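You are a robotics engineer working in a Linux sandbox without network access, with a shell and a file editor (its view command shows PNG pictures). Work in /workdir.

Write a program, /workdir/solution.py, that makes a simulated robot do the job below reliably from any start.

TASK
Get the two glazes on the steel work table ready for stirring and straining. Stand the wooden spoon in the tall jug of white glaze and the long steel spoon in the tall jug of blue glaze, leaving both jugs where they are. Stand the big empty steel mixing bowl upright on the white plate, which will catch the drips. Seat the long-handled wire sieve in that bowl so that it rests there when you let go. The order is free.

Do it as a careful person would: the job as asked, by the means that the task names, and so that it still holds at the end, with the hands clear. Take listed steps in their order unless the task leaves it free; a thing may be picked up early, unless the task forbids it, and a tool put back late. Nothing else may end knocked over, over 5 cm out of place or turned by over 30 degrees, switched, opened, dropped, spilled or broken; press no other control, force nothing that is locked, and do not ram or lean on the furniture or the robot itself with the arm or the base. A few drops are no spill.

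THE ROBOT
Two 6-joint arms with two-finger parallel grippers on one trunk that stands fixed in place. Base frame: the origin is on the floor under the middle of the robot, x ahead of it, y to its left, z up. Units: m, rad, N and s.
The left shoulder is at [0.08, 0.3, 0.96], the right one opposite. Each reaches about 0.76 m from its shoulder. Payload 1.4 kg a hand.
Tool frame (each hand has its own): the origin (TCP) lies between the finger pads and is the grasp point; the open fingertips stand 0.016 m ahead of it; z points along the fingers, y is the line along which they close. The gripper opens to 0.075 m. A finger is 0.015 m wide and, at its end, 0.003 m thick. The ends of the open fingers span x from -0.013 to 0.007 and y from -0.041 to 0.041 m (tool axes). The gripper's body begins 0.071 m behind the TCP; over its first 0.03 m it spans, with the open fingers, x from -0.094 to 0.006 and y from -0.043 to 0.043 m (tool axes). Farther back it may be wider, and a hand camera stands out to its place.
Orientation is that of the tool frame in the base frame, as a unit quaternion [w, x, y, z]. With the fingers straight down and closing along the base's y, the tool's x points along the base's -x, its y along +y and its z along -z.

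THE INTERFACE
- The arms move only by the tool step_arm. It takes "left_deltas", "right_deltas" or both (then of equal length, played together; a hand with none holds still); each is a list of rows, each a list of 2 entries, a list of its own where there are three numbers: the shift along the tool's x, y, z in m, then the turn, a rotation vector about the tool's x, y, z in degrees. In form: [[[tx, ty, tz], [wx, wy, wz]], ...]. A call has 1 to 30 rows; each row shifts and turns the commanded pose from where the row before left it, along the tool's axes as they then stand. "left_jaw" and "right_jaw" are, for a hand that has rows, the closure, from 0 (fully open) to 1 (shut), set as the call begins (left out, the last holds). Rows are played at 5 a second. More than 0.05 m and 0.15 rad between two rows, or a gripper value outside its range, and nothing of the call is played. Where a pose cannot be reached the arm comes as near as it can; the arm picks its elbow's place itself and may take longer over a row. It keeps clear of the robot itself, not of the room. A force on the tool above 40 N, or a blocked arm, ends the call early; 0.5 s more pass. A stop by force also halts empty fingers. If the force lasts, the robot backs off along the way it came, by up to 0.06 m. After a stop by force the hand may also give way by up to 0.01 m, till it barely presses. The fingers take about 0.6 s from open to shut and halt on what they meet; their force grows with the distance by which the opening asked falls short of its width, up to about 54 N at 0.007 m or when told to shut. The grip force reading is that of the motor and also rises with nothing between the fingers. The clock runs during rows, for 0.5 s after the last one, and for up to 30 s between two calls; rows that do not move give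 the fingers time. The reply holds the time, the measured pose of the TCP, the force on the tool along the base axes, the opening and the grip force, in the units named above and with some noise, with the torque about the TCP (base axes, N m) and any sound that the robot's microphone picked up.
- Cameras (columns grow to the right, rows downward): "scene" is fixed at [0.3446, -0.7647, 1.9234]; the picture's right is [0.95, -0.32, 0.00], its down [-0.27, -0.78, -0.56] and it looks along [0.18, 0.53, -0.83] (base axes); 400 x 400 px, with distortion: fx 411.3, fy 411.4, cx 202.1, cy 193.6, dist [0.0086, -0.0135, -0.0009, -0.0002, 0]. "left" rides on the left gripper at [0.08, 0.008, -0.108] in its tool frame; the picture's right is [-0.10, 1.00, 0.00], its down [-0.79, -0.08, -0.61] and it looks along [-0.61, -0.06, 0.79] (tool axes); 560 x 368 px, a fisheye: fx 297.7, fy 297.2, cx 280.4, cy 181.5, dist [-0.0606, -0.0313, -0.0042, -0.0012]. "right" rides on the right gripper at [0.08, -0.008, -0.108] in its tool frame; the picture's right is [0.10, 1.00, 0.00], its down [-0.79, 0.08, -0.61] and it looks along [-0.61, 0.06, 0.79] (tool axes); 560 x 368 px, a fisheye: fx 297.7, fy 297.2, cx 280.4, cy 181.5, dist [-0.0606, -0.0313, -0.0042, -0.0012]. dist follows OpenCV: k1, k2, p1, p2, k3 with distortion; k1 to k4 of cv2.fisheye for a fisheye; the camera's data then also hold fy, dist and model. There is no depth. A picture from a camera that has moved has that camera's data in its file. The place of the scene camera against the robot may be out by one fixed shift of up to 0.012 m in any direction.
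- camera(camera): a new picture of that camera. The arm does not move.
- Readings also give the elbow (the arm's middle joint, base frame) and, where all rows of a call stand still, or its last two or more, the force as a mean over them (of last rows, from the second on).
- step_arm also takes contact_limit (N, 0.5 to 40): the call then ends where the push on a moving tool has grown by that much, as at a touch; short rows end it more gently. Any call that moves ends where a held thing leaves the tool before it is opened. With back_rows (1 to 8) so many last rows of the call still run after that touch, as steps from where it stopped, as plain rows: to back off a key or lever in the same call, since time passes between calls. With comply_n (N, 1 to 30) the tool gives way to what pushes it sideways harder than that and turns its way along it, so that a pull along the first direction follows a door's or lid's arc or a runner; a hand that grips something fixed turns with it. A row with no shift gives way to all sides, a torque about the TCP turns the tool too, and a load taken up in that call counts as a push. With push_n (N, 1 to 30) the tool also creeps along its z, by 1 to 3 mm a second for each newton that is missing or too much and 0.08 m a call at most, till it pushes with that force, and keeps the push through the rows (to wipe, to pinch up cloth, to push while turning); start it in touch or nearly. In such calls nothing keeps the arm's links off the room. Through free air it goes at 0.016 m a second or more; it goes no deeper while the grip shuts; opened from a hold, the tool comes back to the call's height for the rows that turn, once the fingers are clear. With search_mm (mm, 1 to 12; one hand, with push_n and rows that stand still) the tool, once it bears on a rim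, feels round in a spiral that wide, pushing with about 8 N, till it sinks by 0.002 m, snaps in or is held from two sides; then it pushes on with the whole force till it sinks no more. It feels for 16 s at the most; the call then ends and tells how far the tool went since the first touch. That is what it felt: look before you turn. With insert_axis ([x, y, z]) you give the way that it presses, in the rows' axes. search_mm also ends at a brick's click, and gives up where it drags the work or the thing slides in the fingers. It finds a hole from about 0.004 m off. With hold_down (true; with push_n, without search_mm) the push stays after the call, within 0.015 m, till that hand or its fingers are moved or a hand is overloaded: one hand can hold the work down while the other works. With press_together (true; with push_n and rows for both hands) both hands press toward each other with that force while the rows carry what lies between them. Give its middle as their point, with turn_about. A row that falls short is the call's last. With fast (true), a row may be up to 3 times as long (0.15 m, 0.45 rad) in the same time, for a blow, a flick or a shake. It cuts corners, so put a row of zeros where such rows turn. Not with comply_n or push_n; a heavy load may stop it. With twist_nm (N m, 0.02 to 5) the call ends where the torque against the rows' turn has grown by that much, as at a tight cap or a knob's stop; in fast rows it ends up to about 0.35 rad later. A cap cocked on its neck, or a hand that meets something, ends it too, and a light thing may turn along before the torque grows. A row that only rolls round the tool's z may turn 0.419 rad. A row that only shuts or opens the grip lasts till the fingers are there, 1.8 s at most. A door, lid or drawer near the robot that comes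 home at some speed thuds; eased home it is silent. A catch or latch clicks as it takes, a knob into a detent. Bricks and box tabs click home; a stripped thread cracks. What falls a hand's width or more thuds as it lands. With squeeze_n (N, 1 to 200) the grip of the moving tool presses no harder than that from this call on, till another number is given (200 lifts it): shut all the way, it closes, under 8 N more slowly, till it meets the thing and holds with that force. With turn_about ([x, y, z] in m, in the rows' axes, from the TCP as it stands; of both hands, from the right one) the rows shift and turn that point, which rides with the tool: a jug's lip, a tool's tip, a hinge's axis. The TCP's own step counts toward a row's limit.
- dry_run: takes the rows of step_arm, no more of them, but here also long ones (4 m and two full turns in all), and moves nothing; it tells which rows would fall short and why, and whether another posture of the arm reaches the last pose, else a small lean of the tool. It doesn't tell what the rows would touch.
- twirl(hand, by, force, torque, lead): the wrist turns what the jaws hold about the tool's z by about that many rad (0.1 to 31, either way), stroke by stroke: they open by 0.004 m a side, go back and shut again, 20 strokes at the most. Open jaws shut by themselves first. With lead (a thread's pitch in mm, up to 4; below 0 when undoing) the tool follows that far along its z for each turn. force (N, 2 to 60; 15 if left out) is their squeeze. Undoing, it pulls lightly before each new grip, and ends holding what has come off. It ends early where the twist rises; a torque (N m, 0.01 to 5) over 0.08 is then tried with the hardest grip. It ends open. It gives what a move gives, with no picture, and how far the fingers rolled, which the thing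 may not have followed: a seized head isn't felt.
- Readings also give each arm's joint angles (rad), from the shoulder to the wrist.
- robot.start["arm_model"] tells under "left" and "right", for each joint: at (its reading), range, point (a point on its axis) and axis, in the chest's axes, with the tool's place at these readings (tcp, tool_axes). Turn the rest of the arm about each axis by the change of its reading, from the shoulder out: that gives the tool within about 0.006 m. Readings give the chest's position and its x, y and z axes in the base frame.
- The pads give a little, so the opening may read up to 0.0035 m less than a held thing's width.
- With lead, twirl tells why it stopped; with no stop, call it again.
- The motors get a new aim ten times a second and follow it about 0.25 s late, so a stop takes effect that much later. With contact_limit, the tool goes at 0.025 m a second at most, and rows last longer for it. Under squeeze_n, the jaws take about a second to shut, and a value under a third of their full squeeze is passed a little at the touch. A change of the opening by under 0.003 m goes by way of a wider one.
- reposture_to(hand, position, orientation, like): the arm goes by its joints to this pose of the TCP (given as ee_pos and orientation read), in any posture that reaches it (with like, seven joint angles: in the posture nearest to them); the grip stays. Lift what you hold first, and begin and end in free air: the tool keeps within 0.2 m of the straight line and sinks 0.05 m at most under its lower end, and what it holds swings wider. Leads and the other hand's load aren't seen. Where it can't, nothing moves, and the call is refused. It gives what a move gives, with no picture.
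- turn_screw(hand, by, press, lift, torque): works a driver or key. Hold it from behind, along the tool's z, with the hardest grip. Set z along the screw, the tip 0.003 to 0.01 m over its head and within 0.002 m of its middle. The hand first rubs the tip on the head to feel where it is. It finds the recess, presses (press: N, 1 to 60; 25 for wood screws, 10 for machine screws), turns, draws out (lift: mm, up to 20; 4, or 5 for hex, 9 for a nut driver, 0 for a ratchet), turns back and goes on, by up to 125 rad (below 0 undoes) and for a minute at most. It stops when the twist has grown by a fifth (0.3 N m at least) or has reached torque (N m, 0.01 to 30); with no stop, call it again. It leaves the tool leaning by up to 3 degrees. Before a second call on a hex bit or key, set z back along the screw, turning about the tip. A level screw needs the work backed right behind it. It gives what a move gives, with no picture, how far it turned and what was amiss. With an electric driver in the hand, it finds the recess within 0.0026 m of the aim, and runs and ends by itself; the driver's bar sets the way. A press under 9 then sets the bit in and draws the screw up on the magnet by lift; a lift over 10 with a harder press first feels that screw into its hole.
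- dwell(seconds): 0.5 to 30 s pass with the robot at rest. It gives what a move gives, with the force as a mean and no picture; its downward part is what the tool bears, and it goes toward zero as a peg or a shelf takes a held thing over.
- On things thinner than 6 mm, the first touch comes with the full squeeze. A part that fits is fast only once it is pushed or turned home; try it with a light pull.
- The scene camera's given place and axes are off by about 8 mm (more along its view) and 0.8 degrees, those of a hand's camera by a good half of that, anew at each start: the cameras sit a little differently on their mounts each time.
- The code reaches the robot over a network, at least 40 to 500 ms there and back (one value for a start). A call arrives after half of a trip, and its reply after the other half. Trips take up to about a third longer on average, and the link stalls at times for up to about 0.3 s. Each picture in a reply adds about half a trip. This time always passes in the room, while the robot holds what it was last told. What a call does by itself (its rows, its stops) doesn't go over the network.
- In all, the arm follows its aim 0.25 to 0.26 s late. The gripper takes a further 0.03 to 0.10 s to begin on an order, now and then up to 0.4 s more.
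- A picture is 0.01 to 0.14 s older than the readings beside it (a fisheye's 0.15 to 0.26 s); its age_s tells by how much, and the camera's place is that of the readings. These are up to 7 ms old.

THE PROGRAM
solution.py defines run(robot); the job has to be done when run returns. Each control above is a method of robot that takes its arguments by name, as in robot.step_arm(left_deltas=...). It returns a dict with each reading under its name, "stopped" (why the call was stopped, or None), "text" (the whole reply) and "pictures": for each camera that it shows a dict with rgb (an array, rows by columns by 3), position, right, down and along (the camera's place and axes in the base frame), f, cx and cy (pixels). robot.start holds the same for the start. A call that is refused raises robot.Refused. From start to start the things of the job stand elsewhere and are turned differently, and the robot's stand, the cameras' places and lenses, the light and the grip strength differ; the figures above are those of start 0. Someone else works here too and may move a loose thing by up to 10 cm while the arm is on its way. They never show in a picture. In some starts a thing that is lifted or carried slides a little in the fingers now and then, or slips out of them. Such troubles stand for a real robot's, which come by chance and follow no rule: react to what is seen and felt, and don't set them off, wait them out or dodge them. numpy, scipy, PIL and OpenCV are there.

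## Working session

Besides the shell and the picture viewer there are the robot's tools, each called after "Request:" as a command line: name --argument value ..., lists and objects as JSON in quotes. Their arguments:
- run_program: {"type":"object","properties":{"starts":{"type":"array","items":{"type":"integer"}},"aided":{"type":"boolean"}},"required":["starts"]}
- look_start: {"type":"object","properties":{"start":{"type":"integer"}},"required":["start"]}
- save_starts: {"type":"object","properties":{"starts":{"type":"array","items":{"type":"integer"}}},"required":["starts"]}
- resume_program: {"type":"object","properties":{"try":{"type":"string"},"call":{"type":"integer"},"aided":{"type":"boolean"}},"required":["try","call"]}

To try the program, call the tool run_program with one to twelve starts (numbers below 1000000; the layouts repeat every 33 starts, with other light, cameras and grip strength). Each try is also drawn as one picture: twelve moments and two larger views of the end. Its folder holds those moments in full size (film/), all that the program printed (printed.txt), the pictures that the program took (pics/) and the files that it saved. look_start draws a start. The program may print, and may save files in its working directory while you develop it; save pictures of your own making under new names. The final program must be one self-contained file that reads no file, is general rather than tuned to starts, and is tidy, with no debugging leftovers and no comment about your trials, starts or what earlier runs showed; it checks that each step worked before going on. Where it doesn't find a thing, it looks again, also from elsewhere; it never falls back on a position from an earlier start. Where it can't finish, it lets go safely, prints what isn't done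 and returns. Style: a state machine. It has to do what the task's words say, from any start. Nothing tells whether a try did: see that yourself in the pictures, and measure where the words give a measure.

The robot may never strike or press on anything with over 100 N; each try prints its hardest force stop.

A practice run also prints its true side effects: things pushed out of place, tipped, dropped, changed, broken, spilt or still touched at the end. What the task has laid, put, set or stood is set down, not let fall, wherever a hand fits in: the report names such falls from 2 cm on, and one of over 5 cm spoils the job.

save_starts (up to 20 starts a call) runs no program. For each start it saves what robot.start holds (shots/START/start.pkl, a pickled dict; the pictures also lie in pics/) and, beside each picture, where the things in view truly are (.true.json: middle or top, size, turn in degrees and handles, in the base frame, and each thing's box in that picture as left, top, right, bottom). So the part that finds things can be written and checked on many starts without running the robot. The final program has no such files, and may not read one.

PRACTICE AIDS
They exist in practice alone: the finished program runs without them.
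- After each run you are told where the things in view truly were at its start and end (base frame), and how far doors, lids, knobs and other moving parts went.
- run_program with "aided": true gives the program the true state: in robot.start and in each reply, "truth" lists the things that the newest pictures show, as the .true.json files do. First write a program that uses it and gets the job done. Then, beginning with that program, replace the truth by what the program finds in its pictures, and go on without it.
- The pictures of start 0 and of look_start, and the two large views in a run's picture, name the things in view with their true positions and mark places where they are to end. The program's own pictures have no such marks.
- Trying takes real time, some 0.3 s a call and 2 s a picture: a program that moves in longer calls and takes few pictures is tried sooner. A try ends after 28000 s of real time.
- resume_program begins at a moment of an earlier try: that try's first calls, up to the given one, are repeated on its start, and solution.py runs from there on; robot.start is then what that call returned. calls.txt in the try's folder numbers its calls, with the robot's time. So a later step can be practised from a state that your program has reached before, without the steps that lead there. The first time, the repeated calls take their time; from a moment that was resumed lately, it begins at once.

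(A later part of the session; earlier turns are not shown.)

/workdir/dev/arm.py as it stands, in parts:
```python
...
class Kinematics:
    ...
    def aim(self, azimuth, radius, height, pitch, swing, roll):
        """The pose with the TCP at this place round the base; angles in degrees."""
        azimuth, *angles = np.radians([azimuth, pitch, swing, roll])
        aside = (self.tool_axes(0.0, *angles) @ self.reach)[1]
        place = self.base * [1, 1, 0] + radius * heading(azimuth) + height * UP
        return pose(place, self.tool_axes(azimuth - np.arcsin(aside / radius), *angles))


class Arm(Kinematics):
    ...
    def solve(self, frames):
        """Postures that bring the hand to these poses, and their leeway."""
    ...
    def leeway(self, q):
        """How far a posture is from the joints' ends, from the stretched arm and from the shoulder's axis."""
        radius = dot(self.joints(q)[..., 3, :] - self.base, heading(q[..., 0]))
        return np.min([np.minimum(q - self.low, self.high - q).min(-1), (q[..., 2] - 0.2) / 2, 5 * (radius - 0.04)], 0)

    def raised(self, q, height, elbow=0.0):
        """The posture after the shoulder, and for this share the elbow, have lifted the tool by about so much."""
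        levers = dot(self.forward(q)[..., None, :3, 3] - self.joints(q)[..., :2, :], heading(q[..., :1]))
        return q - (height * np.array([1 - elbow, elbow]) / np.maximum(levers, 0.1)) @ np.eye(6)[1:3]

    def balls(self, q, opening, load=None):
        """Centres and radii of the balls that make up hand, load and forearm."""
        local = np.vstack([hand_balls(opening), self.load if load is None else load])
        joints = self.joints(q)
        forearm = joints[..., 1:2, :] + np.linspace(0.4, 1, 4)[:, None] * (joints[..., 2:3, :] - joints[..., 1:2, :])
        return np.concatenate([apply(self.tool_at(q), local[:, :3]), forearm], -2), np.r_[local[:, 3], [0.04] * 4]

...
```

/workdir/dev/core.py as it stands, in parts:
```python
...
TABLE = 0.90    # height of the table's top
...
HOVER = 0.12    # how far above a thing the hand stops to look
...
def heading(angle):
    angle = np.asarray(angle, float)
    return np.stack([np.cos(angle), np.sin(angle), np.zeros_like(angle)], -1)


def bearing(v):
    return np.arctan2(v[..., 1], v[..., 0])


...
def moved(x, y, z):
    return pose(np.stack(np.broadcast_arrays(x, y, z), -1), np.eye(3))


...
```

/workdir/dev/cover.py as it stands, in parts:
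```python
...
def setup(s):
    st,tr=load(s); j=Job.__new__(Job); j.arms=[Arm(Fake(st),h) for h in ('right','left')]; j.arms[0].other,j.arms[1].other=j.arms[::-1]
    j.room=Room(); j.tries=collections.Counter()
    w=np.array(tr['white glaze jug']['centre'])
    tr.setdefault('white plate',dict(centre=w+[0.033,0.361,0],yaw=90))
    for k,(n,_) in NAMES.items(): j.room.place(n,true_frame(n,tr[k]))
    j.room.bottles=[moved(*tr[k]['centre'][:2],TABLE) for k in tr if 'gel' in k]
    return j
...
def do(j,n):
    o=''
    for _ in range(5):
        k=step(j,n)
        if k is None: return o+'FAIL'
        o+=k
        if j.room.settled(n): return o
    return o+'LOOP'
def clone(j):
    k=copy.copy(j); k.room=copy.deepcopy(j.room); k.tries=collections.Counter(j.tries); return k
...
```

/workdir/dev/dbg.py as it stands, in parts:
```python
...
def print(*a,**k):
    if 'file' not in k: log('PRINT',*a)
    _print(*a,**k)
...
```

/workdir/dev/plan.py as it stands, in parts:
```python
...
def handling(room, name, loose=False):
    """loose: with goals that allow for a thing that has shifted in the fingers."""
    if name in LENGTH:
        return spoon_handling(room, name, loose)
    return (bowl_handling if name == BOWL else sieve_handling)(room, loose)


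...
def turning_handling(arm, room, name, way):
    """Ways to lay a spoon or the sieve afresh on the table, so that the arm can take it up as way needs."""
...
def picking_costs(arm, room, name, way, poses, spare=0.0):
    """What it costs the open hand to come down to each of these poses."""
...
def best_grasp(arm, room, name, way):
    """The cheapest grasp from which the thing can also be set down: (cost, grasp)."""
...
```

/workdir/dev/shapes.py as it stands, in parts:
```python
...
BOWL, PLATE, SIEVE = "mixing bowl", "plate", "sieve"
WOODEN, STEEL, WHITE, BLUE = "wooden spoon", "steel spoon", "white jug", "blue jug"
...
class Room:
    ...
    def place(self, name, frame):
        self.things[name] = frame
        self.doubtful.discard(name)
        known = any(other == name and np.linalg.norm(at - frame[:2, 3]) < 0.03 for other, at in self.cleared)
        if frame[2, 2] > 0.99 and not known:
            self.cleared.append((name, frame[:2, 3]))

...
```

```bash
cd /workdir/dev; cat arm.py; cat core.py; cat dv.py
```

```text
# The arms


class Setback(Exception):
    """A step did not go as planned."""


class Kinematics:
    """A posture is (azimuth, lean, bend, wrist, swing, roll), shoulder to hand."""

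    def __init__(self, start, hand):
        model, used = start["arm_model"][hand], [0, 1, 3, 4, 5, 6]
        points = np.array(model["point"])[used] + start["chest position"]
        axes = np.array(model["axis"])[used]
        self.home = pose(np.add(model["tcp"], start["chest position"]),
                         rot(rotvec(np.transpose(model["tool_axes"]))))
        along = np.linalg.lstsq(np.column_stack([axes[4], -axes[5]]), points[5] - points[4], rcond=None)[0]
        centre = points[4] + along[0] * axes[4]
        self.base = np.array([points[0, 0], points[0, 1], points[1, 2]])
        self.links = np.linalg.norm(np.diff([self.base, *points[1:4], centre], axis=0), axis=1)
        self.reach = self.home[:3, :3].T @ (self.home[:3, 3] - centre)
        side = np.sign(axes[0, 2])
        signs = np.array([side, 1, 1, 1, -side, side])
        ends = (np.array(model["range"])[used].T - np.array(model["at"])[used]) * signs
        self.low, self.high = np.sort(ends, axis=0) + self.inverse(self.home)[0]

    @staticmethod
    def tool_axes(azimuth, pitch, swing, roll):
        out, pitch, swing, roll = heading(azimuth), *(np.asarray(a)[..., None] for a in (pitch, swing, roll))
        z = np.cos(swing) * (np.sin(pitch) * out - np.cos(pitch) * UP) + np.sin(swing) * np.cross(UP, out)
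        x0 = -np.cos(pitch) * out - np.sin(pitch) * UP
        x = np.cos(roll) * x0 + np.sin(roll) * np.cross(z, x0)
        return np.stack([x, np.cross(z, x), z], -1)

    def joints(self, q):
        """Shoulder, elbow, wrist and the point where the hand swings."""
        out = heading(q[..., 0])[..., None, :]
        angles = np.cumsum(q[..., 1:4], -1)[..., None]
        steps = self.links[1:, None] * (np.sin(angles) * out + np.cos(angles) * UP)
        return self.base + np.cumsum(np.concatenate([self.links[0] * out, steps], -2), -2)

    def forward(self, q):
        axes = self.tool_axes(q[..., 0], np.pi - q[..., 1:4].sum(-1), q[..., 4], q[..., 5])
        return pose(self.joints(q)[..., 3, :] + axes @ self.reach, axes)

    def inverse(self, frame):
        """The posture for a pose, and the reach that is left over (m)."""
        offset, upper, fore, short = self.links
        centre = frame[..., :3, 3] - frame[..., :3, :3] @ self.reach - self.base
        azimuth = bearing(centre)
        out, x, z = heading(azimuth), frame[..., :3, 0], frame[..., :3, 2]
        pitch = np.arctan2(dot(z, out), -z[..., 2])
        swing = np.arcsin(np.clip(dot(z, np.cross(UP, out)), -1, 1))
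        ahead = dot(centre, out) - offset - short * np.sin(pitch)
        above = centre[..., 2] + short * np.cos(pitch)
        span = np.hypot(ahead, above)
        bend = np.arccos(np.clip((span ** 2 - upper ** 2 - fore ** 2) / (2 * upper * fore), -1, 1))
        lean = np.arctan2(ahead, above) - np.arctan2(fore * np.sin(bend), upper + fore * np.cos(bend))
        x0 = -np.cos(pitch)[..., None] * out - np.sin(pitch)[..., None] * UP
        roll = np.arctan2(dot(np.cross(x0, x), z), dot(x0, x))
        q = np.stack([azimuth, lean, bend, np.pi - pitch - lean - bend, swing, roll], -1)
        return q, upper + fore - span

    def aim(self, azimuth, radius, height, pitch, swing, roll):
        """The pose with the TCP at this place round the base; angles in degrees."""
        azimuth, *angles = np.radians([azimuth, pitch, swing, roll])
        aside = (self.tool_axes(0.0, *angles) @ self.reach)[1]
        place = self.base * [1, 1, 0] + radius * heading(azimuth) + height * UP
        return pose(place, self.tool_axes(azimuth - np.arcsin(aside / radius), *angles))


class Arm(Kinematics):
    """One arm. Postures are what the motors read; tool poses are where the hand truly is."""

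    def __init__(self, robot, hand):
        super().__init__(robot.start, hand)
        self.robot, self.hand, self.reply, self.other = robot, hand, robot.start, None
        self.command, self.jaw = self.home, OPEN
        self.turn_error = np.zeros(4)
        self.mount = self.built_mount = np.linalg.inv(self.home) @ camera_pose(robot.start["pictures"][hand])
        self.load = np.zeros((0, 4))
        side = np.sign(self.base[1])
        self.parked = np.radians([57 * side, -4, 42, 85, -71 * side, 70 * side])

    def reading(self, name):
        return self.reply[f"{self.hand}_{name}"]

    def measured(self):
        return pose(self.reading("ee_pos"), Rotation.from_quat(np.roll(self.reading("orientation"), -1)).as_matrix())

    def posture(self):
        return self.inverse(self.measured())[0]

    def tool_at(self, q):
        """The true pose for a posture, with the joints' errors and the sag of the wrist."""
        out, frame = heading(q[..., 0]), self.forward(q)
        lever = dot(frame[..., :3, 3] - 0.17 * frame[..., :3, 2] - self.joints(q)[..., 2, :], out)
        azimuth, pitch, swing, roll = self.turn_error
        axes = self.tool_axes(q[..., 0] + azimuth, np.pi - q[..., 1:4].sum(-1) + pitch - 0.12 * lever,
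                              q[..., 4] + swing, q[..., 5] + roll)
        return pose(frame[..., :3, 3], axes)

    def tool(self):
        return self.tool_at(self.posture())

    def limbs(self):
        """The ends of the arm's links, from the shoulder to the back of the gripper."""
        return chain([*self.joints(self.posture()), apply(self.tool(), np.array([[-0.044, 0, -0.12]]))[0]])

    def outline(self):
        """Corners of the convex parts of the whole arm."""
        parts = hand_parts(self.reading("opening")) + [box_corners((0.0, 0.11), (-0.02, 0.02), (-0.135, -0.105))]
        cube = box_corners(*[(-0.033, 0.033)] * 3)
        return [apply(self.tool(), part) for part in parts] + [np.vstack([a + cube, b + cube]) for a, b in self.limbs()]

    def rods(self):
        """The arm as an obstacle to the other one."""
        hand = apply(self.tool(), np.array([[0.07, 0, -0.12], [-0.044, 0, -0.1], [0, 0, -0.03]]))
        return Shape(rods=[(a, b, 0.06) for a, b in (*self.limbs(), *chain(hand))])

    def view(self, picture):
        """The view for a picture of this arm's camera, less the gripper itself."""
        view = View(picture)
        view.posture = self.inverse(view.frame @ np.linalg.inv(self.built_mount))[0]
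        hand = self.forward(view.posture)
        view = view.without([apply(hand, part) for part in hand_parts(self.reading("opening"))], 12)
        view.frame = self.tool_at(view.posture) @ self.mount
        return view

    def calibrate(self, views):
        """Finds how wrist and camera truly sit, from what the views have in common."""
        matches, postures = feature_matches(views), np.array([view.posture for view in views])

        def cameras(x):
            self.turn_error, self.mount = x[:4], pose(x[4:7], rot(x[7:])) @ self.built_mount
            return self.tool_at(postures) @ self.mount

        spread = np.r_[np.radians([1, 3, 3, 3]), [0.004] * 3, [0.006] * 3]
        best = robust_fit(lambda x: epipolar_errors(cameras(x), matches), np.zeros(10), spread,
                          np.array([20, 12, 6, 3, 1.5, 1]) / 298)
        for view, frame in zip(views, cameras(best)):
            view.frame = frame

    def solve(self, frames):
        """Postures that bring the hand to these poses, and their leeway."""
        q, slack = self.inverse(frames)
        for _ in range(2):
            read, true = self.forward(q), self.tool_at(q)
            axes = read[..., :3, :3] @ np.swapaxes(true[..., :3, :3], -1, -2) @ frames[..., :3, :3]
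            q, slack = self.inverse(pose(frames[..., :3, 3] + read[..., :3, 3] - true[..., :3, 3], axes))
        return q, np.where(slack > 0, self.leeway(q), slack - 1)

    def leeway(self, q):
        """How far a posture is from the joints' ends, from the stretched arm and from the shoulder's axis."""
        radius = dot(self.joints(q)[..., 3, :] - self.base, heading(q[..., 0]))
        return np.min([np.minimum(q - self.low, self.high - q).min(-1), (q[..., 2] - 0.2) / 2, 5 * (radius - 0.04)], 0)

    def raised(self, q, height, elbow=0.0):
        """The posture after the shoulder, and for this share the elbow, have lifted the tool by about so much."""
        levers = dot(self.forward(q)[..., None, :3, 3] - self.joints(q)[..., :2, :], heading(q[..., :1]))
        return q - (height * np.array([1 - elbow, elbow]) / np.maximum(levers, 0.1)) @ np.eye(6)[1:3]

    def balls(self, q, opening, load=None):
        """Centres and radii of the balls that make up hand, load and forearm."""
        local = np.vstack([hand_balls(opening), self.load if load is None else load])
        joints = self.joints(q)
        forearm = joints[..., 1:2, :] + np.linspace(0.4, 1, 4)[:, None] * (joints[..., 2:3, :] - joints[..., 1:2, :])
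        return np.concatenate([apply(self.tool_at(q), local[:, :3]), forearm], -2), np.r_[local[:, 3], [0.04] * 4]

    def follow(self, postures, step=0.04, opening=None, rest=1, **options):
        """Moves through the postures, at most step metres a row. Returns why it stopped early, if it did."""
        corners = np.array([self.inverse(self.command)[0], *postures])
        fine = np.vstack([corners[:1]] + [np.linspace(a, b, 13)[1:] for a, b in chain(corners)])
        frames = self.forward(fine)
        moves = np.linalg.inv(frames[:-1]) @ frames[1:]
        effort = np.cumsum([0, *np.maximum(np.linalg.norm(moves[:, :3, 3], axis=1) / step,
                                           np.linalg.norm(rotvec(moves[:, :3, :3]), axis=1) / (3.2 * step))])
        pace = np.ones(int(effort[-1]) + 2)
        pace[[0, -1]] = 0.5
        marks = np.cumsum(pace) / pace.sum() * effort[-1]
        frames = self.forward(np.column_stack([np.interp(marks, effort, joint) for joint in fine.T]))
        frames = np.array([self.command, *frames] + [frames[-1]] * rest)
        moves = np.linalg.inv(frames[:-1]) @ frames[1:]
        rows = np.stack([moves[:, :3, 3], np.degrees(rotvec(moves[:, :3, :3]))], 1).round(6).tolist()
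        if opening is not None:
            self.jaw = opening
            options[f"{self.hand}_jaw"] = 1 - opening / OPEN
        for first in range(0, len(rows), 30):
            self.reply = self.robot.step_arm(**{f"{self.hand}_deltas": rows[first:first + 30]}, **options)
            stop = self.reply["stopped"] or next((key for key in self.reply if "out of reach" in key), None)
            self.command = self.measured() if stop else frames[min(first + 30, len(rows))]
            if stop:
                return stop
        return None

    def aimed(self):
        return self.inverse(self.command)[0]

    def is_parked(self):
        return abs(self.aimed() - self.parked).max() < 0.05

    def trimmed(self, q):
        """What to command so that the joints, trailing as they do now, come to rest at q."""
        lag = np.clip(self.aimed() - self.posture(), -0.16, 0.16)
        return np.clip(q + lag, self.low + 0.01, self.high - 0.01)

    def settle(self, q, within=0.002):
        """Takes out what sag and friction have left between the hand and this posture."""
        for _ in range(3):
            miss = np.linalg.inv(self.forward(q)) @ self.measured()
            if np.linalg.norm(miss[:3, 3]) + 0.06 * np.linalg.norm(rotvec(miss[:3, :3])) < within:
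                break
            self.follow([self.trimmed(q)], 0.008)

    def grip(self, opening):
        return self.follow([self.aimed()], opening=opening, rest=3)
"""Stands a spoon in each jug of glaze, the mixing bowl on the plate and the sieve in the bowl.

The things are found by fitting their outlines to pictures. Grasps and ways are planned for the arm's own joints.
Job, at the end of the file, is the state machine. Lengths are in metres; a frame or pose is a 4 x 4 matrix.
"""

import collections
import copy
import dataclasses
import enum
import itertools

import cv2
import numpy as np
from scipy.spatial.transform import Rotation

UP = np.array([0.0, 0.0, 1.0])
TABLE = 0.90    # height of the table's top
OPEN = 0.075    # the gripper's widest opening
NARROW = 0.004  # the opening with which an empty hand travels
HOVER = 0.12    # how far above a thing the hand stops to look
SKIM = 0.025    # how far above the table the sieve is first moved


# Geometry


def rot(vector):
    return Rotation.from_rotvec(np.reshape(vector, (-1, 3))).as_matrix().reshape(*np.shape(vector), 3)


def rotvec(matrix):
    return Rotation.from_matrix(matrix).as_rotvec()


def unit(v):
    return v / (np.linalg.norm(v, axis=-1, keepdims=True) + 1e-12)


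def dot(a, b):
    return np.sum(a * b, axis=-1)


def heading(angle):
    angle = np.asarray(angle, float)
    return np.stack([np.cos(angle), np.sin(angle), np.zeros_like(angle)], -1)


def bearing(v):
    return np.arctan2(v[..., 1], v[..., 0])


def pose(position, axes):
    position, axes = np.asarray(position, float), np.asarray(axes, float)
    out = np.zeros(np.broadcast_shapes(position.shape[:-1], axes.shape[:-2]) + (4, 4))
    out[..., :3, :3], out[..., :3, 3], out[..., 3, 3] = axes, position, 1.0
    return out


def apply(frame, points):
    return points @ np.swapaxes(frame[..., :3, :3], -1, -2) + frame[..., None, :3, 3]


def shifted(frame, by):
    out = np.array(frame)
    out[..., :3, 3] += by
    return out


def blend(a, b, t):
    """The frames at these shares of the way from a to b."""
    turn = rotvec(a[:3, :3].T @ b[:3, :3])
    return pose(a[:3, 3] + np.outer(t, b[:3, 3] - a[:3, 3]), a[:3, :3] @ rot(np.outer(t, turn)))


def grid(*values):
    """All combinations of the values, as one flat array for each."""
    return [a.ravel() for a in np.meshgrid(*values, indexing="ij")]


def turned(axis, degrees):
    """Frames turned about the x, y or z axis (0, 1 or 2)."""
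    return pose(np.zeros(3), rot(np.radians(degrees)[..., None] * np.eye(3)[axis]))


def moved(x, y, z):
    return pose(np.stack(np.broadcast_arrays(x, y, z), -1), np.eye(3))


def box_corners(xs, ys, zs):
    return np.array(list(itertools.product(xs, ys, zs)), float)


def chain(points):
    """The segments between successive points."""
    points = np.asarray(points, float)
    return np.stack([points[:-1], points[1:]], 1)


def ring(radius, height, count=48):
    return chain(radius * heading(np.linspace(0, 2 * np.pi, count + 1)) + height * UP)


def balls_along(a, b, radius, gap=0.02):
    count = int(np.linalg.norm(np.subtract(b, a)) / gap) + 2
    return np.linspace(np.append(a, radius), np.append(b, radius), count)


def signed_corner(a, b):
    return np.hypot(np.maximum(a, 0), np.maximum(b, 0)) + np.minimum(np.maximum(a, b), 0)


def maximise(score, start, spread, rounds=8, count=120):
    """Cross-entropy search; score takes many parameter rows at once."""
    random = np.random.default_rng(0)
    mean, cover = np.array(start, float), np.diag(np.square(spread))
    for _ in range(rounds):
        rows = np.vstack([mean, random.multivariate_normal(mean, cover, count)])
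        best = rows[np.argsort(-score(rows))[:count // 6]]
        cover = 0.75 * (best - mean).T @ (best - mean) / len(best) + 0.15 * cover
        mean = best.mean(0)
    return mean
from common import *
import time
for f in ('core','shapes','vis','outl','eyes','arm','plan','job','aid'): exec(compile(open(f'/workdir/dev/{f}.py').read(),f+'.py','exec'))
np.set_printoptions(precision=2,suppress=True,linewidth=200)
class Fake:
    def __init__(s,st): s.start=st
def pics(run,cam):
    d=glob.glob(f'/workdir/runs/{run}')[0]; out=[]
    for f in sorted(glob.glob(d+f'/pics/*_{cam}.png')):
        p=json.load(open(f[:-4]+'.json')); p['rgb']=np.ascontiguousarray(rd(f)); p['file']=f; out.append(p)
    return out
def draw(im,view,w,F,col,sc=1):
    a,b=(view.project(apply(F,w[:,k:k+3])) for k in (0,3))
    for p,q in zip((a+.5)*sc-.5,(b+.5)*sc-.5):
        if max(abs(p).max(),abs(q).max())<3000: cv2.line(im,tuple(np.int32(p*16)),tuple(np.int32(q*16)),col,1,cv2.LINE_AA,4)
SURV=(0,1,7,11,27,32,3,5,13,14,19,22,29,36)
def survey(s):
    st,tr=load(s); A={h:Arm(Fake(st),h) for h in ('right','left')}; V={}
    cf=f'/tmp/cal{s}.pkl'; C=pickle.load(open(cf,'rb')) if os.path.exists(cf) else {}
    run=[r for r in (f'008_start{s}',f'012_start{s}') if os.path.exists('/workdir/runs/'+r)][0]
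    for h,a in A.items():
        a.reply={h+'_opening':0.004}
        if h in C: a.turn_error,a.mount=C[h]
        V[h]=[a.view(p) for p in pics(run,h)[1:]]
        if h not in C: a.calibrate(V[h]); C[h]=(a.turn_error,a.mount)
    pickle.dump(C,open(cf,'wb')); V['scene']=View(pics(run,'scene')[-1])
    return st,tr,A,V
def records(run,kind=None):
    d=f'/workdir/runs/{run}'; out=[]
    for r in pickle.load(open(d+'/rec.pkl','rb')):
        if kind and r['kind']!=kind: continue
        r['run']=run; r['load']=lambda r=r:[mkview(d,v) for v in r['views']]; out.append(r)
    return out
def mkview(d,v):
    w=View.__new__(View); w.__dict__.update(v); w.free=cv2.imdecode(v['free'],0); w.fields={}
    cams=[int(l.split()[0]) for l in open(d+'/calls.txt') if l.split()[-1]=='camera']
    files=[f for f in sorted(glob.glob(d+'/pics/*.png'),key=lambda f:int(os.path.basename(f).split('_')[0])) if not os.path.basename(f).startswith('000')]
    w.file=files[cams.index(v['index'])]; assert v['camera'] in w.file
    w.rgb=np.ascontiguousarray(rd(w.file)); return w
def shown(v,sc=1):
    im=v.rgb.copy(); im[v.free==0]=(im[v.free==0]*0.6+[0,0,90]).astype(np.uint8); return cv2.resize(im,None,fx=sc,fy=sc,interpolation=cv2.INTER_CUBIC)
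class Hand:
    def __init__(s,a): s.hand,s.T,s.o=a
    def tool(s): return s.T
    def reading(s,k): return s.o
def eyes_for(r):
    e=Eyes.__new__(Eyes); e.room=Room(); e.room.things=dict(r['things']); e.room.doubtful=set(r['doubtful']); st,_=load(0); e.arms=[Arm(Fake(st),h) for h in('right','left')]; return e
def edges(name): return LOOKS[name].probes[LOOKS[name].probes[:,7]==0]
OFF={v[0]:v[1] for v in NAMES.values()}
HND={WOODEN:(-0.059,0,0.006),STEEL:(-0.037,0,0.010),SIEVE:(0.169,0,0.061)}
def perr(name,F,t):
    """error (mm) of centre and, for handled things, of the far end"""
    c=apply(F,np.array([[-OFF[name],0,t['size'][2]/2]]))[0]-t['centre']
    if name not in HND: return c*1000,c*1000
    h=apply(F,np.array([HND[name]]))[0]-t['handles'][0]
    k=(LENGTH[name]/2/-HND[name][0]) if name in LENGTH else 0.061/0.108
    return c*1000,(c+(c-h)*k)*1000
def corr_of(run):
    out={}
    for l in open(f'/workdir/runs/{run}/log.txt'):
        if 'aligned' in l:
            a=[np.array(x.split(']')[0].split(),float) for x in l.split('[')[1:]]; out[l.split()[1]]=pose(a[0]/1000,rot(np.radians(a[1])))
    return out
```

```bash
cd /workdir/dev; export OMP_NUM_THREADS=1; cat > cv2_.py <<'EOF'
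from cover import *
for s,ds in ((27,((0.06,0),(0.1,0),(0.1,45),(0.1,90),(0.1,315))),(1,((0.1,0),(0.1,270),(0.1,315))),(5,((0.1,0),(0.1,270),(0.1,315)))):
    j=setup(s)
    print(s,{n:(F[:2,3].round(3).tolist(),round(float(np.degrees(bearing(F[:3,0]))))) for n,F in j.room.things.items()},[b[:2,3].round(2).tolist() for b in j.room.bottles])
    for n in (BOWL,WOODEN): do(j,n)
    n=STEEL
    for d,a in ds:
        k=clone(j); F=moved(*(d*heading(np.radians(a))))@j.room.things[n]; k.room.place(n,F); room=k.room; arm=k.arms[0]
        way=handling(room,n); t=turning_handling(arm,room,n,way)
        q,lee=arm.solve(F@t.grasps); pc=picking_costs(arm,room,n,t,F@t.grasps)
        print(' ',d,a,F[:2,3],'grasps',len(lee),'reach',(lee>0.045).sum(),'pick',np.isfinite(pc).sum(),'min %.1f'%pc.min(),'goals',len(t.goals),'finite',np.isfinite(t.goal_costs).sum(),'best %.1f'%best_grasp(arm,room,n,t)[0], 'direct %.1f'%best_grasp(arm,room,n,way)[0])
EOF
time python3 cv2_.py
```

```text
27 {'mixing bowl': ([0.66, -0.531], -3), 'plate': ([0.465, 0.11], 90), 'sieve': ([0.541, 0.44], -180), 'wooden spoon': ([0.41, -0.48], 90), 'steel spoon': ([0.667, -0.401], -3), 'white jug': ([0.437, -0.269], -75), 'blue jug': ([0.46, -0.113], 16)} [[0.43, -0.7], [0.44, -0.75], [0.43, -0.8]]
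  0.06 0 [ 0.73 -0.4 ] grasps 574 reach 0 pick 0 min inf goals 60 finite 2 best inf direct inf
  0.1 0 [ 0.77 -0.4 ] grasps 574 reach 0 pick 0 min inf goals 60 finite 0 best inf direct inf
  0.1 45 [ 0.74 -0.33] grasps 574 reach 0 pick 0 min inf goals 60 finite 2 best inf direct inf
  0.1 90 [ 0.67 -0.3 ] grasps 574 reach 8 pick 0 min inf goals 60 finite 14 best inf direct inf
  0.1 315 [ 0.74 -0.47] grasps 574 reach 0 pick 0 min inf goals 60 finite 1 best inf direct inf
1 {'mixing bowl': ([0.7, -0.4], 90), 'plate': ([0.565, 0.21], 90), 'sieve': ([0.535, 0.514], 147), 'wooden spoon': ([0.51, -0.38], 90), 'steel spoon': ([0.57, -0.4], 90), 'white jug': ([0.537, -0.169], -75), 'blue jug': ([0.56, -0.013], 16)} [[0.53, -0.6], [0.54, -0.65], [0.53, -0.7]]
  0.1 0 [ 0.67 -0.4 ] grasps 574 reach 0 pick 0 min inf goals 60 finite 6 best inf direct inf
  0.1 270 [ 0.57 -0.5 ] grasps 574 reach 81 pick 67 min 0.0 goals 60 finite 1 best inf direct inf
  0.1 315 [ 0.64 -0.47] grasps 574 reach 12 pick 12 min 0.2 goals 60 finite 3 best inf direct inf
5 {'mixing bowl': ([0.7, -0.45], 90), 'plate': ([0.565, 0.16], 90), 'sieve': ([0.633, 0.504], 178), 'wooden spoon': ([0.51, -0.43], 90), 'steel spoon': ([0.57, -0.45], 90), 'white jug': ([0.537, -0.219], -75), 'blue jug': ([0.56, -0.063], 16)} [[0.53, -0.65], [0.54, -0.7], [0.53, -0.75]]
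  0.1 0 [ 0.67 -0.45] grasps 574 reach 0 pick 0 min inf goals 60 finite 5 best inf direct inf
  0.1 270 [ 0.57 -0.55] grasps 574 reach 55 pick 50 min 0.0 goals 60 finite 1 best inf direct inf
  0.1 315 [ 0.64 -0.52] grasps 574 reach 7 pick 7 min 0.4 goals 60 finite 2 best inf direct inf
real	0m15.687s
user	0m15.471s
sys	0m0.208s
```

View /workdir/start0/pics/000_scene.png

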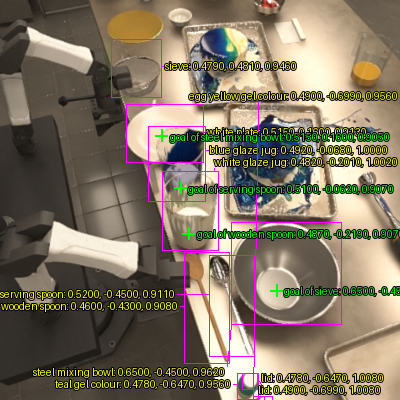

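```bash
cd /workdir/dev; export OMP_NUM_THREADS=1; cat > cv3.py <<'EOF'
from cover import *
j=setup(0); arm=j.arms[0]
print(arm.links,arm.reach,np.degrees(arm.low),np.degrees(arm.high))
for roll in (0,90,-90,180-1):
  o=[]
  for pitch in range(0,81,10):
    ok=[]
    for r in np.arange(0.3,0.85,0.005):
        F=arm.aim(0,r,0.915,pitch,0,roll); q,l=arm.solve(F)
        if l>0.045 and arm.leeway(arm.raised(q,HOVER))>0.045:
            P,R=arm.balls(q,0.036); ok.append((r,((P[:,2]-R)[R>=0.005]).min()-TABLE))
    o.append('%d:%.3f(%.0f)'%(pitch,ok[-1][0]+0.06,ok[-1][1]*1000) if ok else '%d:-'%pitch)
  print(roll,' '.join(o))
EOF
python3 cv3.py; (time python3 cover.py v 0 1 5 27 > /tmp/cov_v.txt 2>&1 &) ; cat eyes.py
```

```text
[0.02 0.26 0.25 0.07] [ 0.04 -0.    0.17] [-148.01  -88.    -11.76  -74.24  -88.   -118.01] [172.99 118.   161.24 101.76  88.   117.99]
0 0:0.495(24) 10:0.545(24) 20:0.590(23) 30:0.635(22) 40:0.680(20) 50:0.725(2) 60:0.765(-24) 70:0.795(-50) 80:0.815(-74)
90 0:0.540(24) 10:0.595(20) 20:0.640(15) 30:0.685(10) 40:0.725(5) 50:0.765(1) 60:0.795(-4) 70:0.815(-8) 80:0.825(-15)
-90 0:0.540(24) 10:0.595(20) 20:0.640(15) 30:0.685(10) 40:0.725(5) 50:0.765(1) 60:0.795(-4) 70:0.815(-8) 80:0.825(-15)
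179 0:- 10:- 20:- 30:- 40:- 50:- 60:- 70:- 80:-


# Finding and checking


# The least belief with which a thing counts as found: lying on the table, seen from near by, and leaning.
SURE = {BOWL: 0.45, BLUE: 0.28, PLATE: 0.52, SIEVE: 0.34, WHITE: 0.26, WOODEN: 0.53, STEEL: 0.62}
PLAUSIBLE = {BOWL: 0.4, SIEVE: 0.28, WOODEN: 0.48, STEEL: 0.45}
SURE_ASLANT = {WOODEN: 0.36, STEEL: 0.27, SIEVE: 0.42, BOWL: 0.45}


class Eyes:
    """Takes pictures and keeps the room in step with what they show."""

    def __init__(self, robot, arms, room):
        self.robot, self.arms, self.room = robot, arms, room
        self.correction = np.eye(4)

    def look(self, arm=None):
        """A new view from this arm's camera, or else from the scene camera."""
        camera = arm.hand if arm else "scene"
        picture = self.robot.camera(camera=camera)["pictures"][camera]
        view = arm.view(picture) if arm else View(picture)
        if not arm:
            view.frame = view.frame @ self.correction
        return view.without([part for other in self.arms if other is not arm for part in other.outline()])

    def watch(self):
        """Views from the scene camera and from the arms that are parked."""
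        return [self.look(arm) for arm in (None, *self.arms) if not arm or arm.is_parked()]

    def align(self):
        """Finds how the scene camera truly sits, from the things already found. Returns its view."""
        view, parts = self.look(), []
        for name, frame in self.room.things.items():
            probes = LOOKS[name].probes
            parts.append(np.hstack([apply(frame, probes[:, :3]), apply(frame, probes[:, 3:6]), probes[:, 6:]]))
        looks, vary = Looks(parts), nudged(view.frame)
        pitch, yaw = grid(*[np.arange(-3, 3.1, 0.3)] * 2)
        rows = np.column_stack([np.zeros((len(yaw), 3)), pitch, yaw, 0 * yaw])
        guesses = looks.best_few([view], vary(np.eye(4))(rows))
        spread = (0.006, 0.006, 0.012, 0.3, 0.3, 0.8)
        errors = np.array([looks.refine([view], vary(guess), spread, (3.0, 1.5, 1.5)) for guess in guesses])
        self.correction = np.linalg.inv(errors[looks.match([view], errors, 1.5).argmax()] @ view.frame) @ view.frame
        view.frame, view.fields = view.frame @ self.correction, {}
        return view

    def unhidden(self, views, name):
        """The views less the other things that are tall enough to hide this one."""
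        parts = [apply(frame, SHAPES[other].balls[:, :3]) for other, frame in self.room.things.items()
                 if other != name and SHAPES[other].top > SHAPES[name].top - 0.01 and other not in self.room.doubtful]
        return [view.without(parts) for view in views]

    def vacant(self, cells, radius, skip=()):
        """Where on the table the middle of something of this radius can be."""
        free = np.min([np.linalg.norm((cells - arm.base)[..., :2], axis=-1) for arm in self.arms], 0) < 0.76
        for name, frame in self.room.things.items():
            if name not in skip and name not in LENGTH and name not in self.room.doubtful:
                apart = np.linalg.norm(cells[..., :2] - frame[:2, 3], axis=-1)
                free &= apart > SHAPES[name].wall[-1, 0] + radius - 0.03
        return free

    def search(self, name, views, within=np.inf):
        """Seeks the thing on the table, this near to where it was last."""
        looks, views, room = LOOKS[name], self.unhidden(views, name), self.room
        last = room.things.get(name, np.eye(4))
        radius = 0.0 if name in LENGTH else SHAPES[name].wall[-1, 0]
        partners = [name, TARGET.get(name), *(other for other in TARGET if TARGET[other] == name)]

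        def allowed(cells):
            near = np.linalg.norm(cells[..., :2] - last[:2, 3], axis=-1) < within
            return near & self.vacant(cells, radius, partners)

        yaws = np.arange(0, 360, 5.0) if name in (SIEVE, WOODEN, STEEL) else [0.0]
        places = [room.resting(name, place) for place in looks.likely_places(views, yaws, 14, allowed)]
        frame, belief = looks.best_fit(views, places, on_table, (0.006, 0.006, 3))
        expected = np.linalg.norm(apply(frame - last, looks.probes[:, :3]), axis=1).max() < 0.06
        found = belief > SURE[name] * (0.75 if expected else 1.0)
        if name in (BOWL, SIEVE) and name in room.things and belief < 0.55:
            aslant, more = self.aslant(name, views, places[:5])
            if more > max(SURE_ASLANT[name], 1.15 * belief) and (aslant[2, 2] < 0.98 or not found):
                frame, found = aslant, True
            if name == SIEVE:
                overhanging, more = self.overhanging(views)
                if more > 0.52:
                    frame, found = overhanging, True
        if not found:
            return False
        if name in (WHITE, BLUE):
            frames = frame @ turned(2, np.arange(0, 360, 5.0))
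            frame = frames[JUG_HANDLE.belief(views, frames).argmax()]
        room.place(name, frame)
        return True

    def aslant(self, name, views, places):
        """The best frame near one of these places for a leaning bowl or a sieve tipped onto its handle."""
        looks, rim = LOOKS[name], moved(0, 0, SHAPES[name].wall[-1, 1] - 0.004)
        yaws = np.arange(0, 360, 20.0 if name == BOWL else 5.0)
        x, y, yaw, tilt = grid(*[(-0.012, 0.0, 0.012)] * 2, yaws, (12.0, 21.0, 30.0))
        leanings = moved(x, y, 0.0005 * tilt) @ rim @ turned(2, yaw) @ turned(1, tilt) @ np.linalg.inv(rim)
        frames = np.vstack([shifted(leanings, place[:3, 3]) for place in places])
        frames = frames[frames[:, 0, 3] < self.room.front() + (0.35 if name == BOWL else 0.25)]
        if not len(frames):
            return None, 0.0
        return looks.best_fit(views, looks.best_few(views, frames, 4),
                              lambda frame: nudged(frame @ rim)(frame), (0.008, 0.008, 0.008, 5, 5, 3))

    def overhanging(self, views):
        """The best frame for the sieve lying on its side at the table's edge, where little more than its rim shows."""
        x, y, yaw = grid(self.room.front() + np.arange(-0.042, 0.04, 0.012),
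                         self.room.things[SIEVE][1, 3] + np.arange(-0.24, 0.25, 0.012), np.arange(110, 251, 7.0))
        frames = moved(x, y, TABLE + 0.087) @ turned(2, yaw) @ turned(1, 70.0) @ np.linalg.inv(SIEVE_RIM)
        return RIM_LOOKS.best_fit(views, RIM_LOOKS.best_few(views, frames, 4),
                                  lambda frame: nudged(frame @ SIEVE_RIM)(frame), (0.008, 0.008, 0.008, 4, 6, 0.1))

    def search_bottles(self, views):
        """Seeks the small bottles of colour, which the arms must keep clear of."""
        places = BOTTLE_LOOKS.likely_places(views, [0.0], 10, lambda cells: self.vacant(cells, 0.07))
        frames = np.array([BOTTLE_LOOKS.refine(views, on_table(place), (0.005, 0.005, 1)) for place in places])
        self.room.bottles = list(frames[BOTTLE_LOOKS.belief(views, frames) > 0.32])

    def recheck(self, name, views, near=False):
        """The thing's frame, or None if the views show that it has been moved. near: they are sure to show it."""
        views, last = self.unhidden(views, name), self.room.things[name]
        looks = RIM_LOOKS if overhangs(name, last) else LOOKS[name]
        x, y = grid(*[np.arange(-0.108, 0.11, 0.006)] * 2)
        frames = np.array([looks.refine(views, on_table(frame), (0.006, 0.006, 2 if name in TARGET else 0.1))
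                           for frame in (last, *looks.best_few(views, moved(x, y, 0) @ last, 2))])
        match, elsewhere = looks.match(views, frames, 1.5), np.linalg.norm((frames - last)[:, :3, 3], axis=1) > 0.02
        rivals = elsewhere & (match > 1.15 * match[0] + 0.05) & (near | (looks.belief(views, frames) > 0.27))
        return None if rivals.any() or (near and looks.plausibility(views, frames[0]) < PLAUSIBLE[name]) else frames[0]

    def sighted(self, name, view, grasp):
        """The thing's frame, set sideways to where this hand's view has it, which takes out the hand's own error."""
        last = self.room.things[name]
        looks, vary = RIM_LOOKS if overhangs(name, last) else LOOKS[name], nudged(last @ grasp)
        x, y, z = grid(0.006 * np.arange(-3, 4), 0.003 * np.arange(-9, 10), 0.006 * np.arange(-2, 3))
        guesses = looks.best_few([view], vary(last)(np.column_stack([x, y, z, 0 * x, 0 * x, 0 * x])))
        frame = looks.best_fit([view], guesses, vary, (0.004, 0.003, 0.004, 2, 2, 2))[0]
        agree, seen = looks.evidence([view], frame[None], 1.5).sum((1, 2))
        aside = (np.linalg.inv(last @ grasp) @ frame @ grasp)[1, 3]
        return shifted(last, aside * (last @ grasp)[:3, 1]) if agree > 0.35 * seen + 2 else last

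    def held(self, arm, name, grasp, views):
        """The grasp as it is now, or None if the views don't show the thing in the hand."""
        looks, tool, pinch = HELD_LOOKS[name], arm.tool(), moved(*grasp[:3, 3])
        frame = tool @ np.linalg.inv(grasp)
        if name not in LENGTH:
            x, y, yaw = grid(*[np.arange(-27, 28, 3.0)] * 2, (-6.0, 0.0, 6.0))
            frames = frame @ pinch @ turned(0, x) @ turned(1, y) @ turned(2, yaw) @ np.linalg.inv(pinch)
        else:
            on_edge = name == STEEL and arm.reading("opening") < 0.006 and abs(grasp[1, 1]) > 0.7
            rolls = (-90.0, 90.0) if on_edge else (0.0,)
            slide, pivot, roll = grid(np.arange(-0.09, 0.05, 0.01), np.arange(-45, 46, 2.5), rolls)
            frames = tool @ turned(1, pivot) @ np.linalg.inv(grasp) @ pinch @ turned(0, roll) @ np.linalg.inv(pinch)
            frames = frames @ moved(slide, 0, 0)
            frame = looks.best_few(views, frames[(slide ** 2 < 1e-6) & (pivot == 0)], 1)[0]
        frame, belief = looks.best_fit(views, [frame, *looks.best_few(views, frames)], nudged(tool),
                                       (0.006, 0.005, 0.006, 3, 3, 3), 1.2)
        return np.linalg.inv(frame) @ tool if belief > 0.17 else None

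    def standing(self, name, views):
        """Seeks this spoon in its jug."""
        looks, jug = STANDING_LOOKS[name], self.room.things[TARGET[name]]
        around, foot, roll = grid(np.arange(0, 360, 8.0), (-0.04, -0.02, 0.0, 0.02), np.arange(0, 180, 45.0))
        frames = (jug @ turned(2, around) @ moved(foot, 0, 0.008) @ turned(1, 90 + np.degrees((0.058 - foot) / 0.2))
                  @ turned(0, roll) @ moved(-LENGTH[name] / 2, 0, -0.008))
        frame, belief = looks.best_fit(views, looks.best_few(views, frames, 4),
                                       lambda frame: nudged(frame @ moved(-0.07, 0, 0.008))(frame),
                                       (0.002, 0.005, 0.005, 25, 3, 3))
        if belief > SURE_ASLANT[name]:
            self.room.place(name, frame)

    def seated(self, views):
        """Seeks the sieve in the bowl."""
        looks, bowl = LOOKS[SIEVE], self.room.things[BOWL]
        yaw, out, up = grid(np.arange(0, 360, 3.0), (-0.008, 0.0, 0.008), (-0.005, 0.003, 0.011))
        frames = bowl @ turned(2, yaw) @ moved(out, 0, up) @ SEAT
        frame, belief = looks.best_fit(views, looks.best_few(views, frames, 4),
                                       lambda frame: nudged(frame @ moved(0, 0, 0.08))(frame),
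                                       (0.008, 0.008, 0.008, 6, 4, 3))
        if belief > SURE_ASLANT[SIEVE]:
            self.room.place(SIEVE, frame)

    def check(self, name, views):
        """Seeks the thing where the task wants it, in views of that place. It stays doubtful if it isn't seen."""
        self.room.doubtful.add(name)
        if name in LENGTH:
            jug = self.recheck(TARGET[name], views)
            if jug is None:
                self.search(TARGET[name], views, 0.15)
            else:
                self.room.place(TARGET[name], jug)
            self.standing(name, views)
        elif self.search(BOWL, views, 0.2) and name == SIEVE:
            self.seated(views)
```

```bash
sleep 200; cat /tmp/cov_v.txt; ls /workdir/runs | tail -30; cd /workdir/dev; cat l3.sh lg.sh; cat dbg.py
```

```text
0 sieve 6@0:Dl 6@45:Dl 6@90:Dl 10@0:Dl 10@45:Dl 10@90:Dl
1 sieve 6@0:Dl 6@45:Dl 6@90:Dl 6@270:Dl 6@315:Dl 10@0:Dl 10@45:Dl 10@90:Dl 10@270:Dl 10@315:Dl
5 sieve 6@0:Dl 6@45:Dl 6@90:Dl 6@135:Dl 6@180:Dl 6@225:Dl 6@270:Dl 6@315:Dl 10@0:TlDl 10@45:TlDl 10@90:Dl 10@135:Dl 10@180:Dl 10@225:Dl 10@270:Dl 10@315:Dl
27 sieve 6@0:Dl 6@45:Dl 6@90:Dl 6@135:Dl 6@180:Dl 6@225:Dl 6@270:Dl 6@315:Dl 10@0:Dl 10@45:Dl 10@90:Dl 10@135:Dl 10@180:Dl 10@225:Dl 10@270:Dl 10@315:Dl
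036_start223
037_start200
037_start204
037_start211
037_start223
038_start1000
038_start1001
038_start1002
038_start1003
038_start1004
038_start1005
038_start1006
038_start1007
038_start1008
038_start1009
038_start1010
038_start1011
039_start1011
044_start1012
044_start1013
044_start1014
044_start1015
044_start1016
044_start1017
044_start1018
044_start1019
044_start1020
044_start1021
044_start1022
044_start1023
#!/bin/bash
# log excerpt: run from-pattern count
./l2.sh ../runs/$1/log.txt | sed -E 's/ at \[[^]]*\] yaw [-0-9]+//; s/stopped in row ([0-9]+) \((right|left) hand\): the held thing left.*/row \1 LEFT TOOL/; s/ h \[[^]]*\]//; s/ seen [0-9]+//; s/ tilt 0//g' | grep -v "^PRINT.*LEFT TOOL" | awk -v p="$2" -v n="$3" '$0~p&&!s{s=1} s&&c<n{print;c++}'
#!/bin/bash
# compact log view
sed -E "s/ F \[[^]]*\] M \[[^]]*\]//; s/ +/ /g; s/ pos \[[^]]*\]//; s/ grip [0-9.-]+//" "$@" | cut -c1-210


# ---------------- development wrapper
import pickle, time
NAMES={'steel mixing bowl':(BOWL,0),'white plate':(PLATE,0),'sieve':(SIEVE,-0.061),'wooden spoon':(WOODEN,0),'serving spoon':(STEEL,0),'white glaze jug':(WHITE,0.0185),'blue glaze jug':(BLUE,0.0185)}
np.set_printoptions(precision=3,suppress=True,linewidth=200)
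G=dict(n=0,truth={},t=0,last=None,rec=[],views={},fit=None)
def log(*a):
    with open('log.txt','a') as f: print(*a,file=f)
class Proxy:
    def __init__(s,r): s.r=r; s.start=r.start; s.Refused=r.Refused; s.note(r.start)
    def note(s,r):
        G['t']=r.get('time_s',G['t']); t=r.get('truth') or []
        if isinstance(t,dict): t=t.get('things',t)
        for a in t:
            if a['name'] in NAMES:
                n=NAMES[a['name']][0]; o=G['truth'].get(n); a=dict(a,n=G['n'])
                if o and n!=G.get('busy') and (np.linalg.norm(np.subtract(a['centre'],o['centre']))>(0.015 if n==G.get('near') else 0.004) or abs((a['yaw']-o['yaw']+180)%360-180)>8): log('    !!MOVED',n,o['centre'],o['yaw'],o['tilt'],'->',a['centre'],a['yaw'],a['tilt'],'calls',o['n'],G['n'])
                G['truth'][n]=a
    def __getattr__(s,k):
        def f(**kw):
            r=getattr(s.r,k)(**kw); G['n']+=1; s.note(r)
            snd=[(a,b) for a,b in r.items() if 'sound' in a or 'heard' in a]
            if r.get('stopped') or snd: log('    STOP',G['n'],str(r.get('stopped'))[:70],snd or '')
            return r
        return f
def err(name,F):
    t=G['truth'].get(name)
    if F is None: return 'None'
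    o='at %s yaw %.0f tilt %.0f'%(F[:3,3],np.degrees(bearing(F[:3,0])),np.degrees(np.arccos(np.clip(F[2,2],-1,1))))
    if not t: return o
    off={v[0]:v[1] for v in NAMES.values()}[name]
    c=apply(F,np.array([[-off,0,t['size'][2]/2]]))[0]
    o+=' ERR %s'%((c-t['centre'])*1000).round()
    if 'handles' in t:
        h={WOODEN:(-0.059,0,0.006),STEEL:(-0.037,0,0.010),SIEVE:(0.169,0,0.061)}[name]
        o+=' h %s'%((apply(F,np.array([h]))[0]-t['handles'][0])*1000).round()
    return o+' true yaw %.0f tilt %.0f age %d'%(t['yaw'],t['tilt'],G['n']-t['n'])
def wrap(cls,name,after,before=None):
    f=getattr(cls,name)
    def g(s,*a,**k):
        b=before and before(s,*a,**k); r=f(s,*a,**k); after(s,r,b,*a,**k); return r
    setattr(cls,name,g)
def _look(s,r,b,arm=None): r.index=G['n']; r.camera=arm.hand if arm else 'scene'
wrap(Eyes,'look',_look)
def _fit(s,r,b,*a,**k): G['fit']=r
wrap(Looks,'best_fit',_fit)
def _ev(s,r,b,*a): G['ev']=r
wrap(Looks,'evidence',_ev)
def keep(kind):
    def before(s,*a,**k):
        views=[x for x in a if isinstance(x,list)][0]; vs=[]
        for v in views:
            d={k:x for k,x in v.__dict__.items() if k not in('rgb','fields','free')}; d['free']=cv2.imencode('.png',v.free)[1]; vs.append(d)
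        args=[(x.hand,x.tool(),x.reading('opening')) if isinstance(x,Arm) else x for x in a if not isinstance(x,list)]
        G['rec'].append(dict(kind=kind,n=G['n'],views=vs,args=args,things=dict(s.room.things),doubtful=set(s.room.doubtful),truth=dict(G['truth'])))
        return time.process_time()
    return before
def dt(b): return '%.1fs'%(time.process_time()-b)
wrap(Eyes,'search',lambda s,r,b,name,*a:log('  search',name,r,'%.2f'%G['fit'][1],err(name,s.room.things[name] if r else G['fit'][0]),dt(b)),keep('search'))
wrap(Eyes,'search_bottles',lambda s,r,b,*a:log('  bottles',*[f[:2,3] for f in s.room.bottles]),keep('bottles'))
wrap(Eyes,'recheck',lambda s,r,b,name,*a:log('  recheck',name,'%.2f'%G['pl'],'seen %.0f'%G['ev'][1].sum(),err(name,r)),keep('recheck'))
def _held(s,r,b,arm,name,grasp,views):
    d=np.linalg.inv(grasp)@np.linalg.inv(G['fit'][0])@arm.tool(); d=np.linalg.inv(d)
    log('  held',name,'%.2f'%G['fit'][1],'shift',(d[:3,3]*1000).round(),'turn',np.degrees(rotvec(d[:3,:3])).round(),'open',arm.reading('opening'),err(name,G['fit'][0]),dt(b))
wrap(Eyes,'held',_held,keep('held'))
def _sg(s,r,b,name,view,grasp):
    d=np.linalg.inv(s.room.things[name]@grasp)@G['fit'][0]@grasp; a,n=G['ev'].sum((1,2)); log('  sighted %.2f of %.0f'%(a/(n+1e-3),n),(d[:3,3]*1000).round(),err(name,r))
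wrap(Eyes,'sighted',_sg)
wrap(Job,'draw_in',lambda s,r,b:log('  drawn in',err(SIEVE,s.room.things[SIEVE]),'open',s.arm.reading('opening')))
wrap(Eyes,'standing',lambda s,r,b,name,*a:log('  standing',name,'%.2f'%G['fit'][1],err(name,G['fit'][0])),keep('standing'))
wrap(Eyes,'seated',lambda s,r,b,*a:log('  seated','%.2f'%G['fit'][1],err(SIEVE,G['fit'][0])),keep('seated'))
wrap(Eyes,'align',lambda s,r,b:log('  aligned',r.camera,(s.correction[:3,3]*1000).round(),np.degrees(rotvec(s.correction[:3,:3])).round(1)))
def _pl(s,r,b,*a): G['pl']=r
wrap(Looks,'plausibility',_pl)
wrap(Arm,'calibrate',lambda s,r,b,v:log('  calibrated',s.hand,np.degrees(s.turn_error).round(1)))
wrap(Arm,'grip',lambda s,r,b,o,*a:log('  grip',o,*a,'->',s.reading('opening'),'call',G['n']))
wrap(Job,'plan',lambda s,r,b:log('  plan',r[0].hand,'TURN' if r[1].target is None else 'direct',r[2][:3,3],r[2][:3,2].round(2),np.degrees(r[0].solve(s.room.things[s.name]@r[2])[0]).round(),dt(b)),lambda s:time.process_time())
wrap(Job,'bring_over',lambda s,r,b:log('  over change %.2f'%r,np.degrees(s.placing).round(),dt(b)),lambda s:time.process_time())
def _state(k):
    def before(s):
        G['busy']=s.name if k in('carry','align','place','turn','right','verify') else None
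        G['near']=s.name if k=='grasp' else None
        if k!='choose': log(k.upper(),s.name,'call',G['n'],'t',G['t'])
    wrap(Job,'on_'+k,lambda *a:None,before)
for _k in State:
    if _k is not State.END: _state(_k.name.lower())
_print=print
def print(*a,**k):
    if 'file' not in k: log('PRINT',*a)
    _print(*a,**k)
def run(robot):
    job=Job(Proxy(robot))
    try: job.run()
    finally:
        pickle.dump(G['rec'],open('rec.pkl','wb')); log('END',G['n'],G['t'],dict(job.tries),'cpu %.0f'%time.process_time())
```

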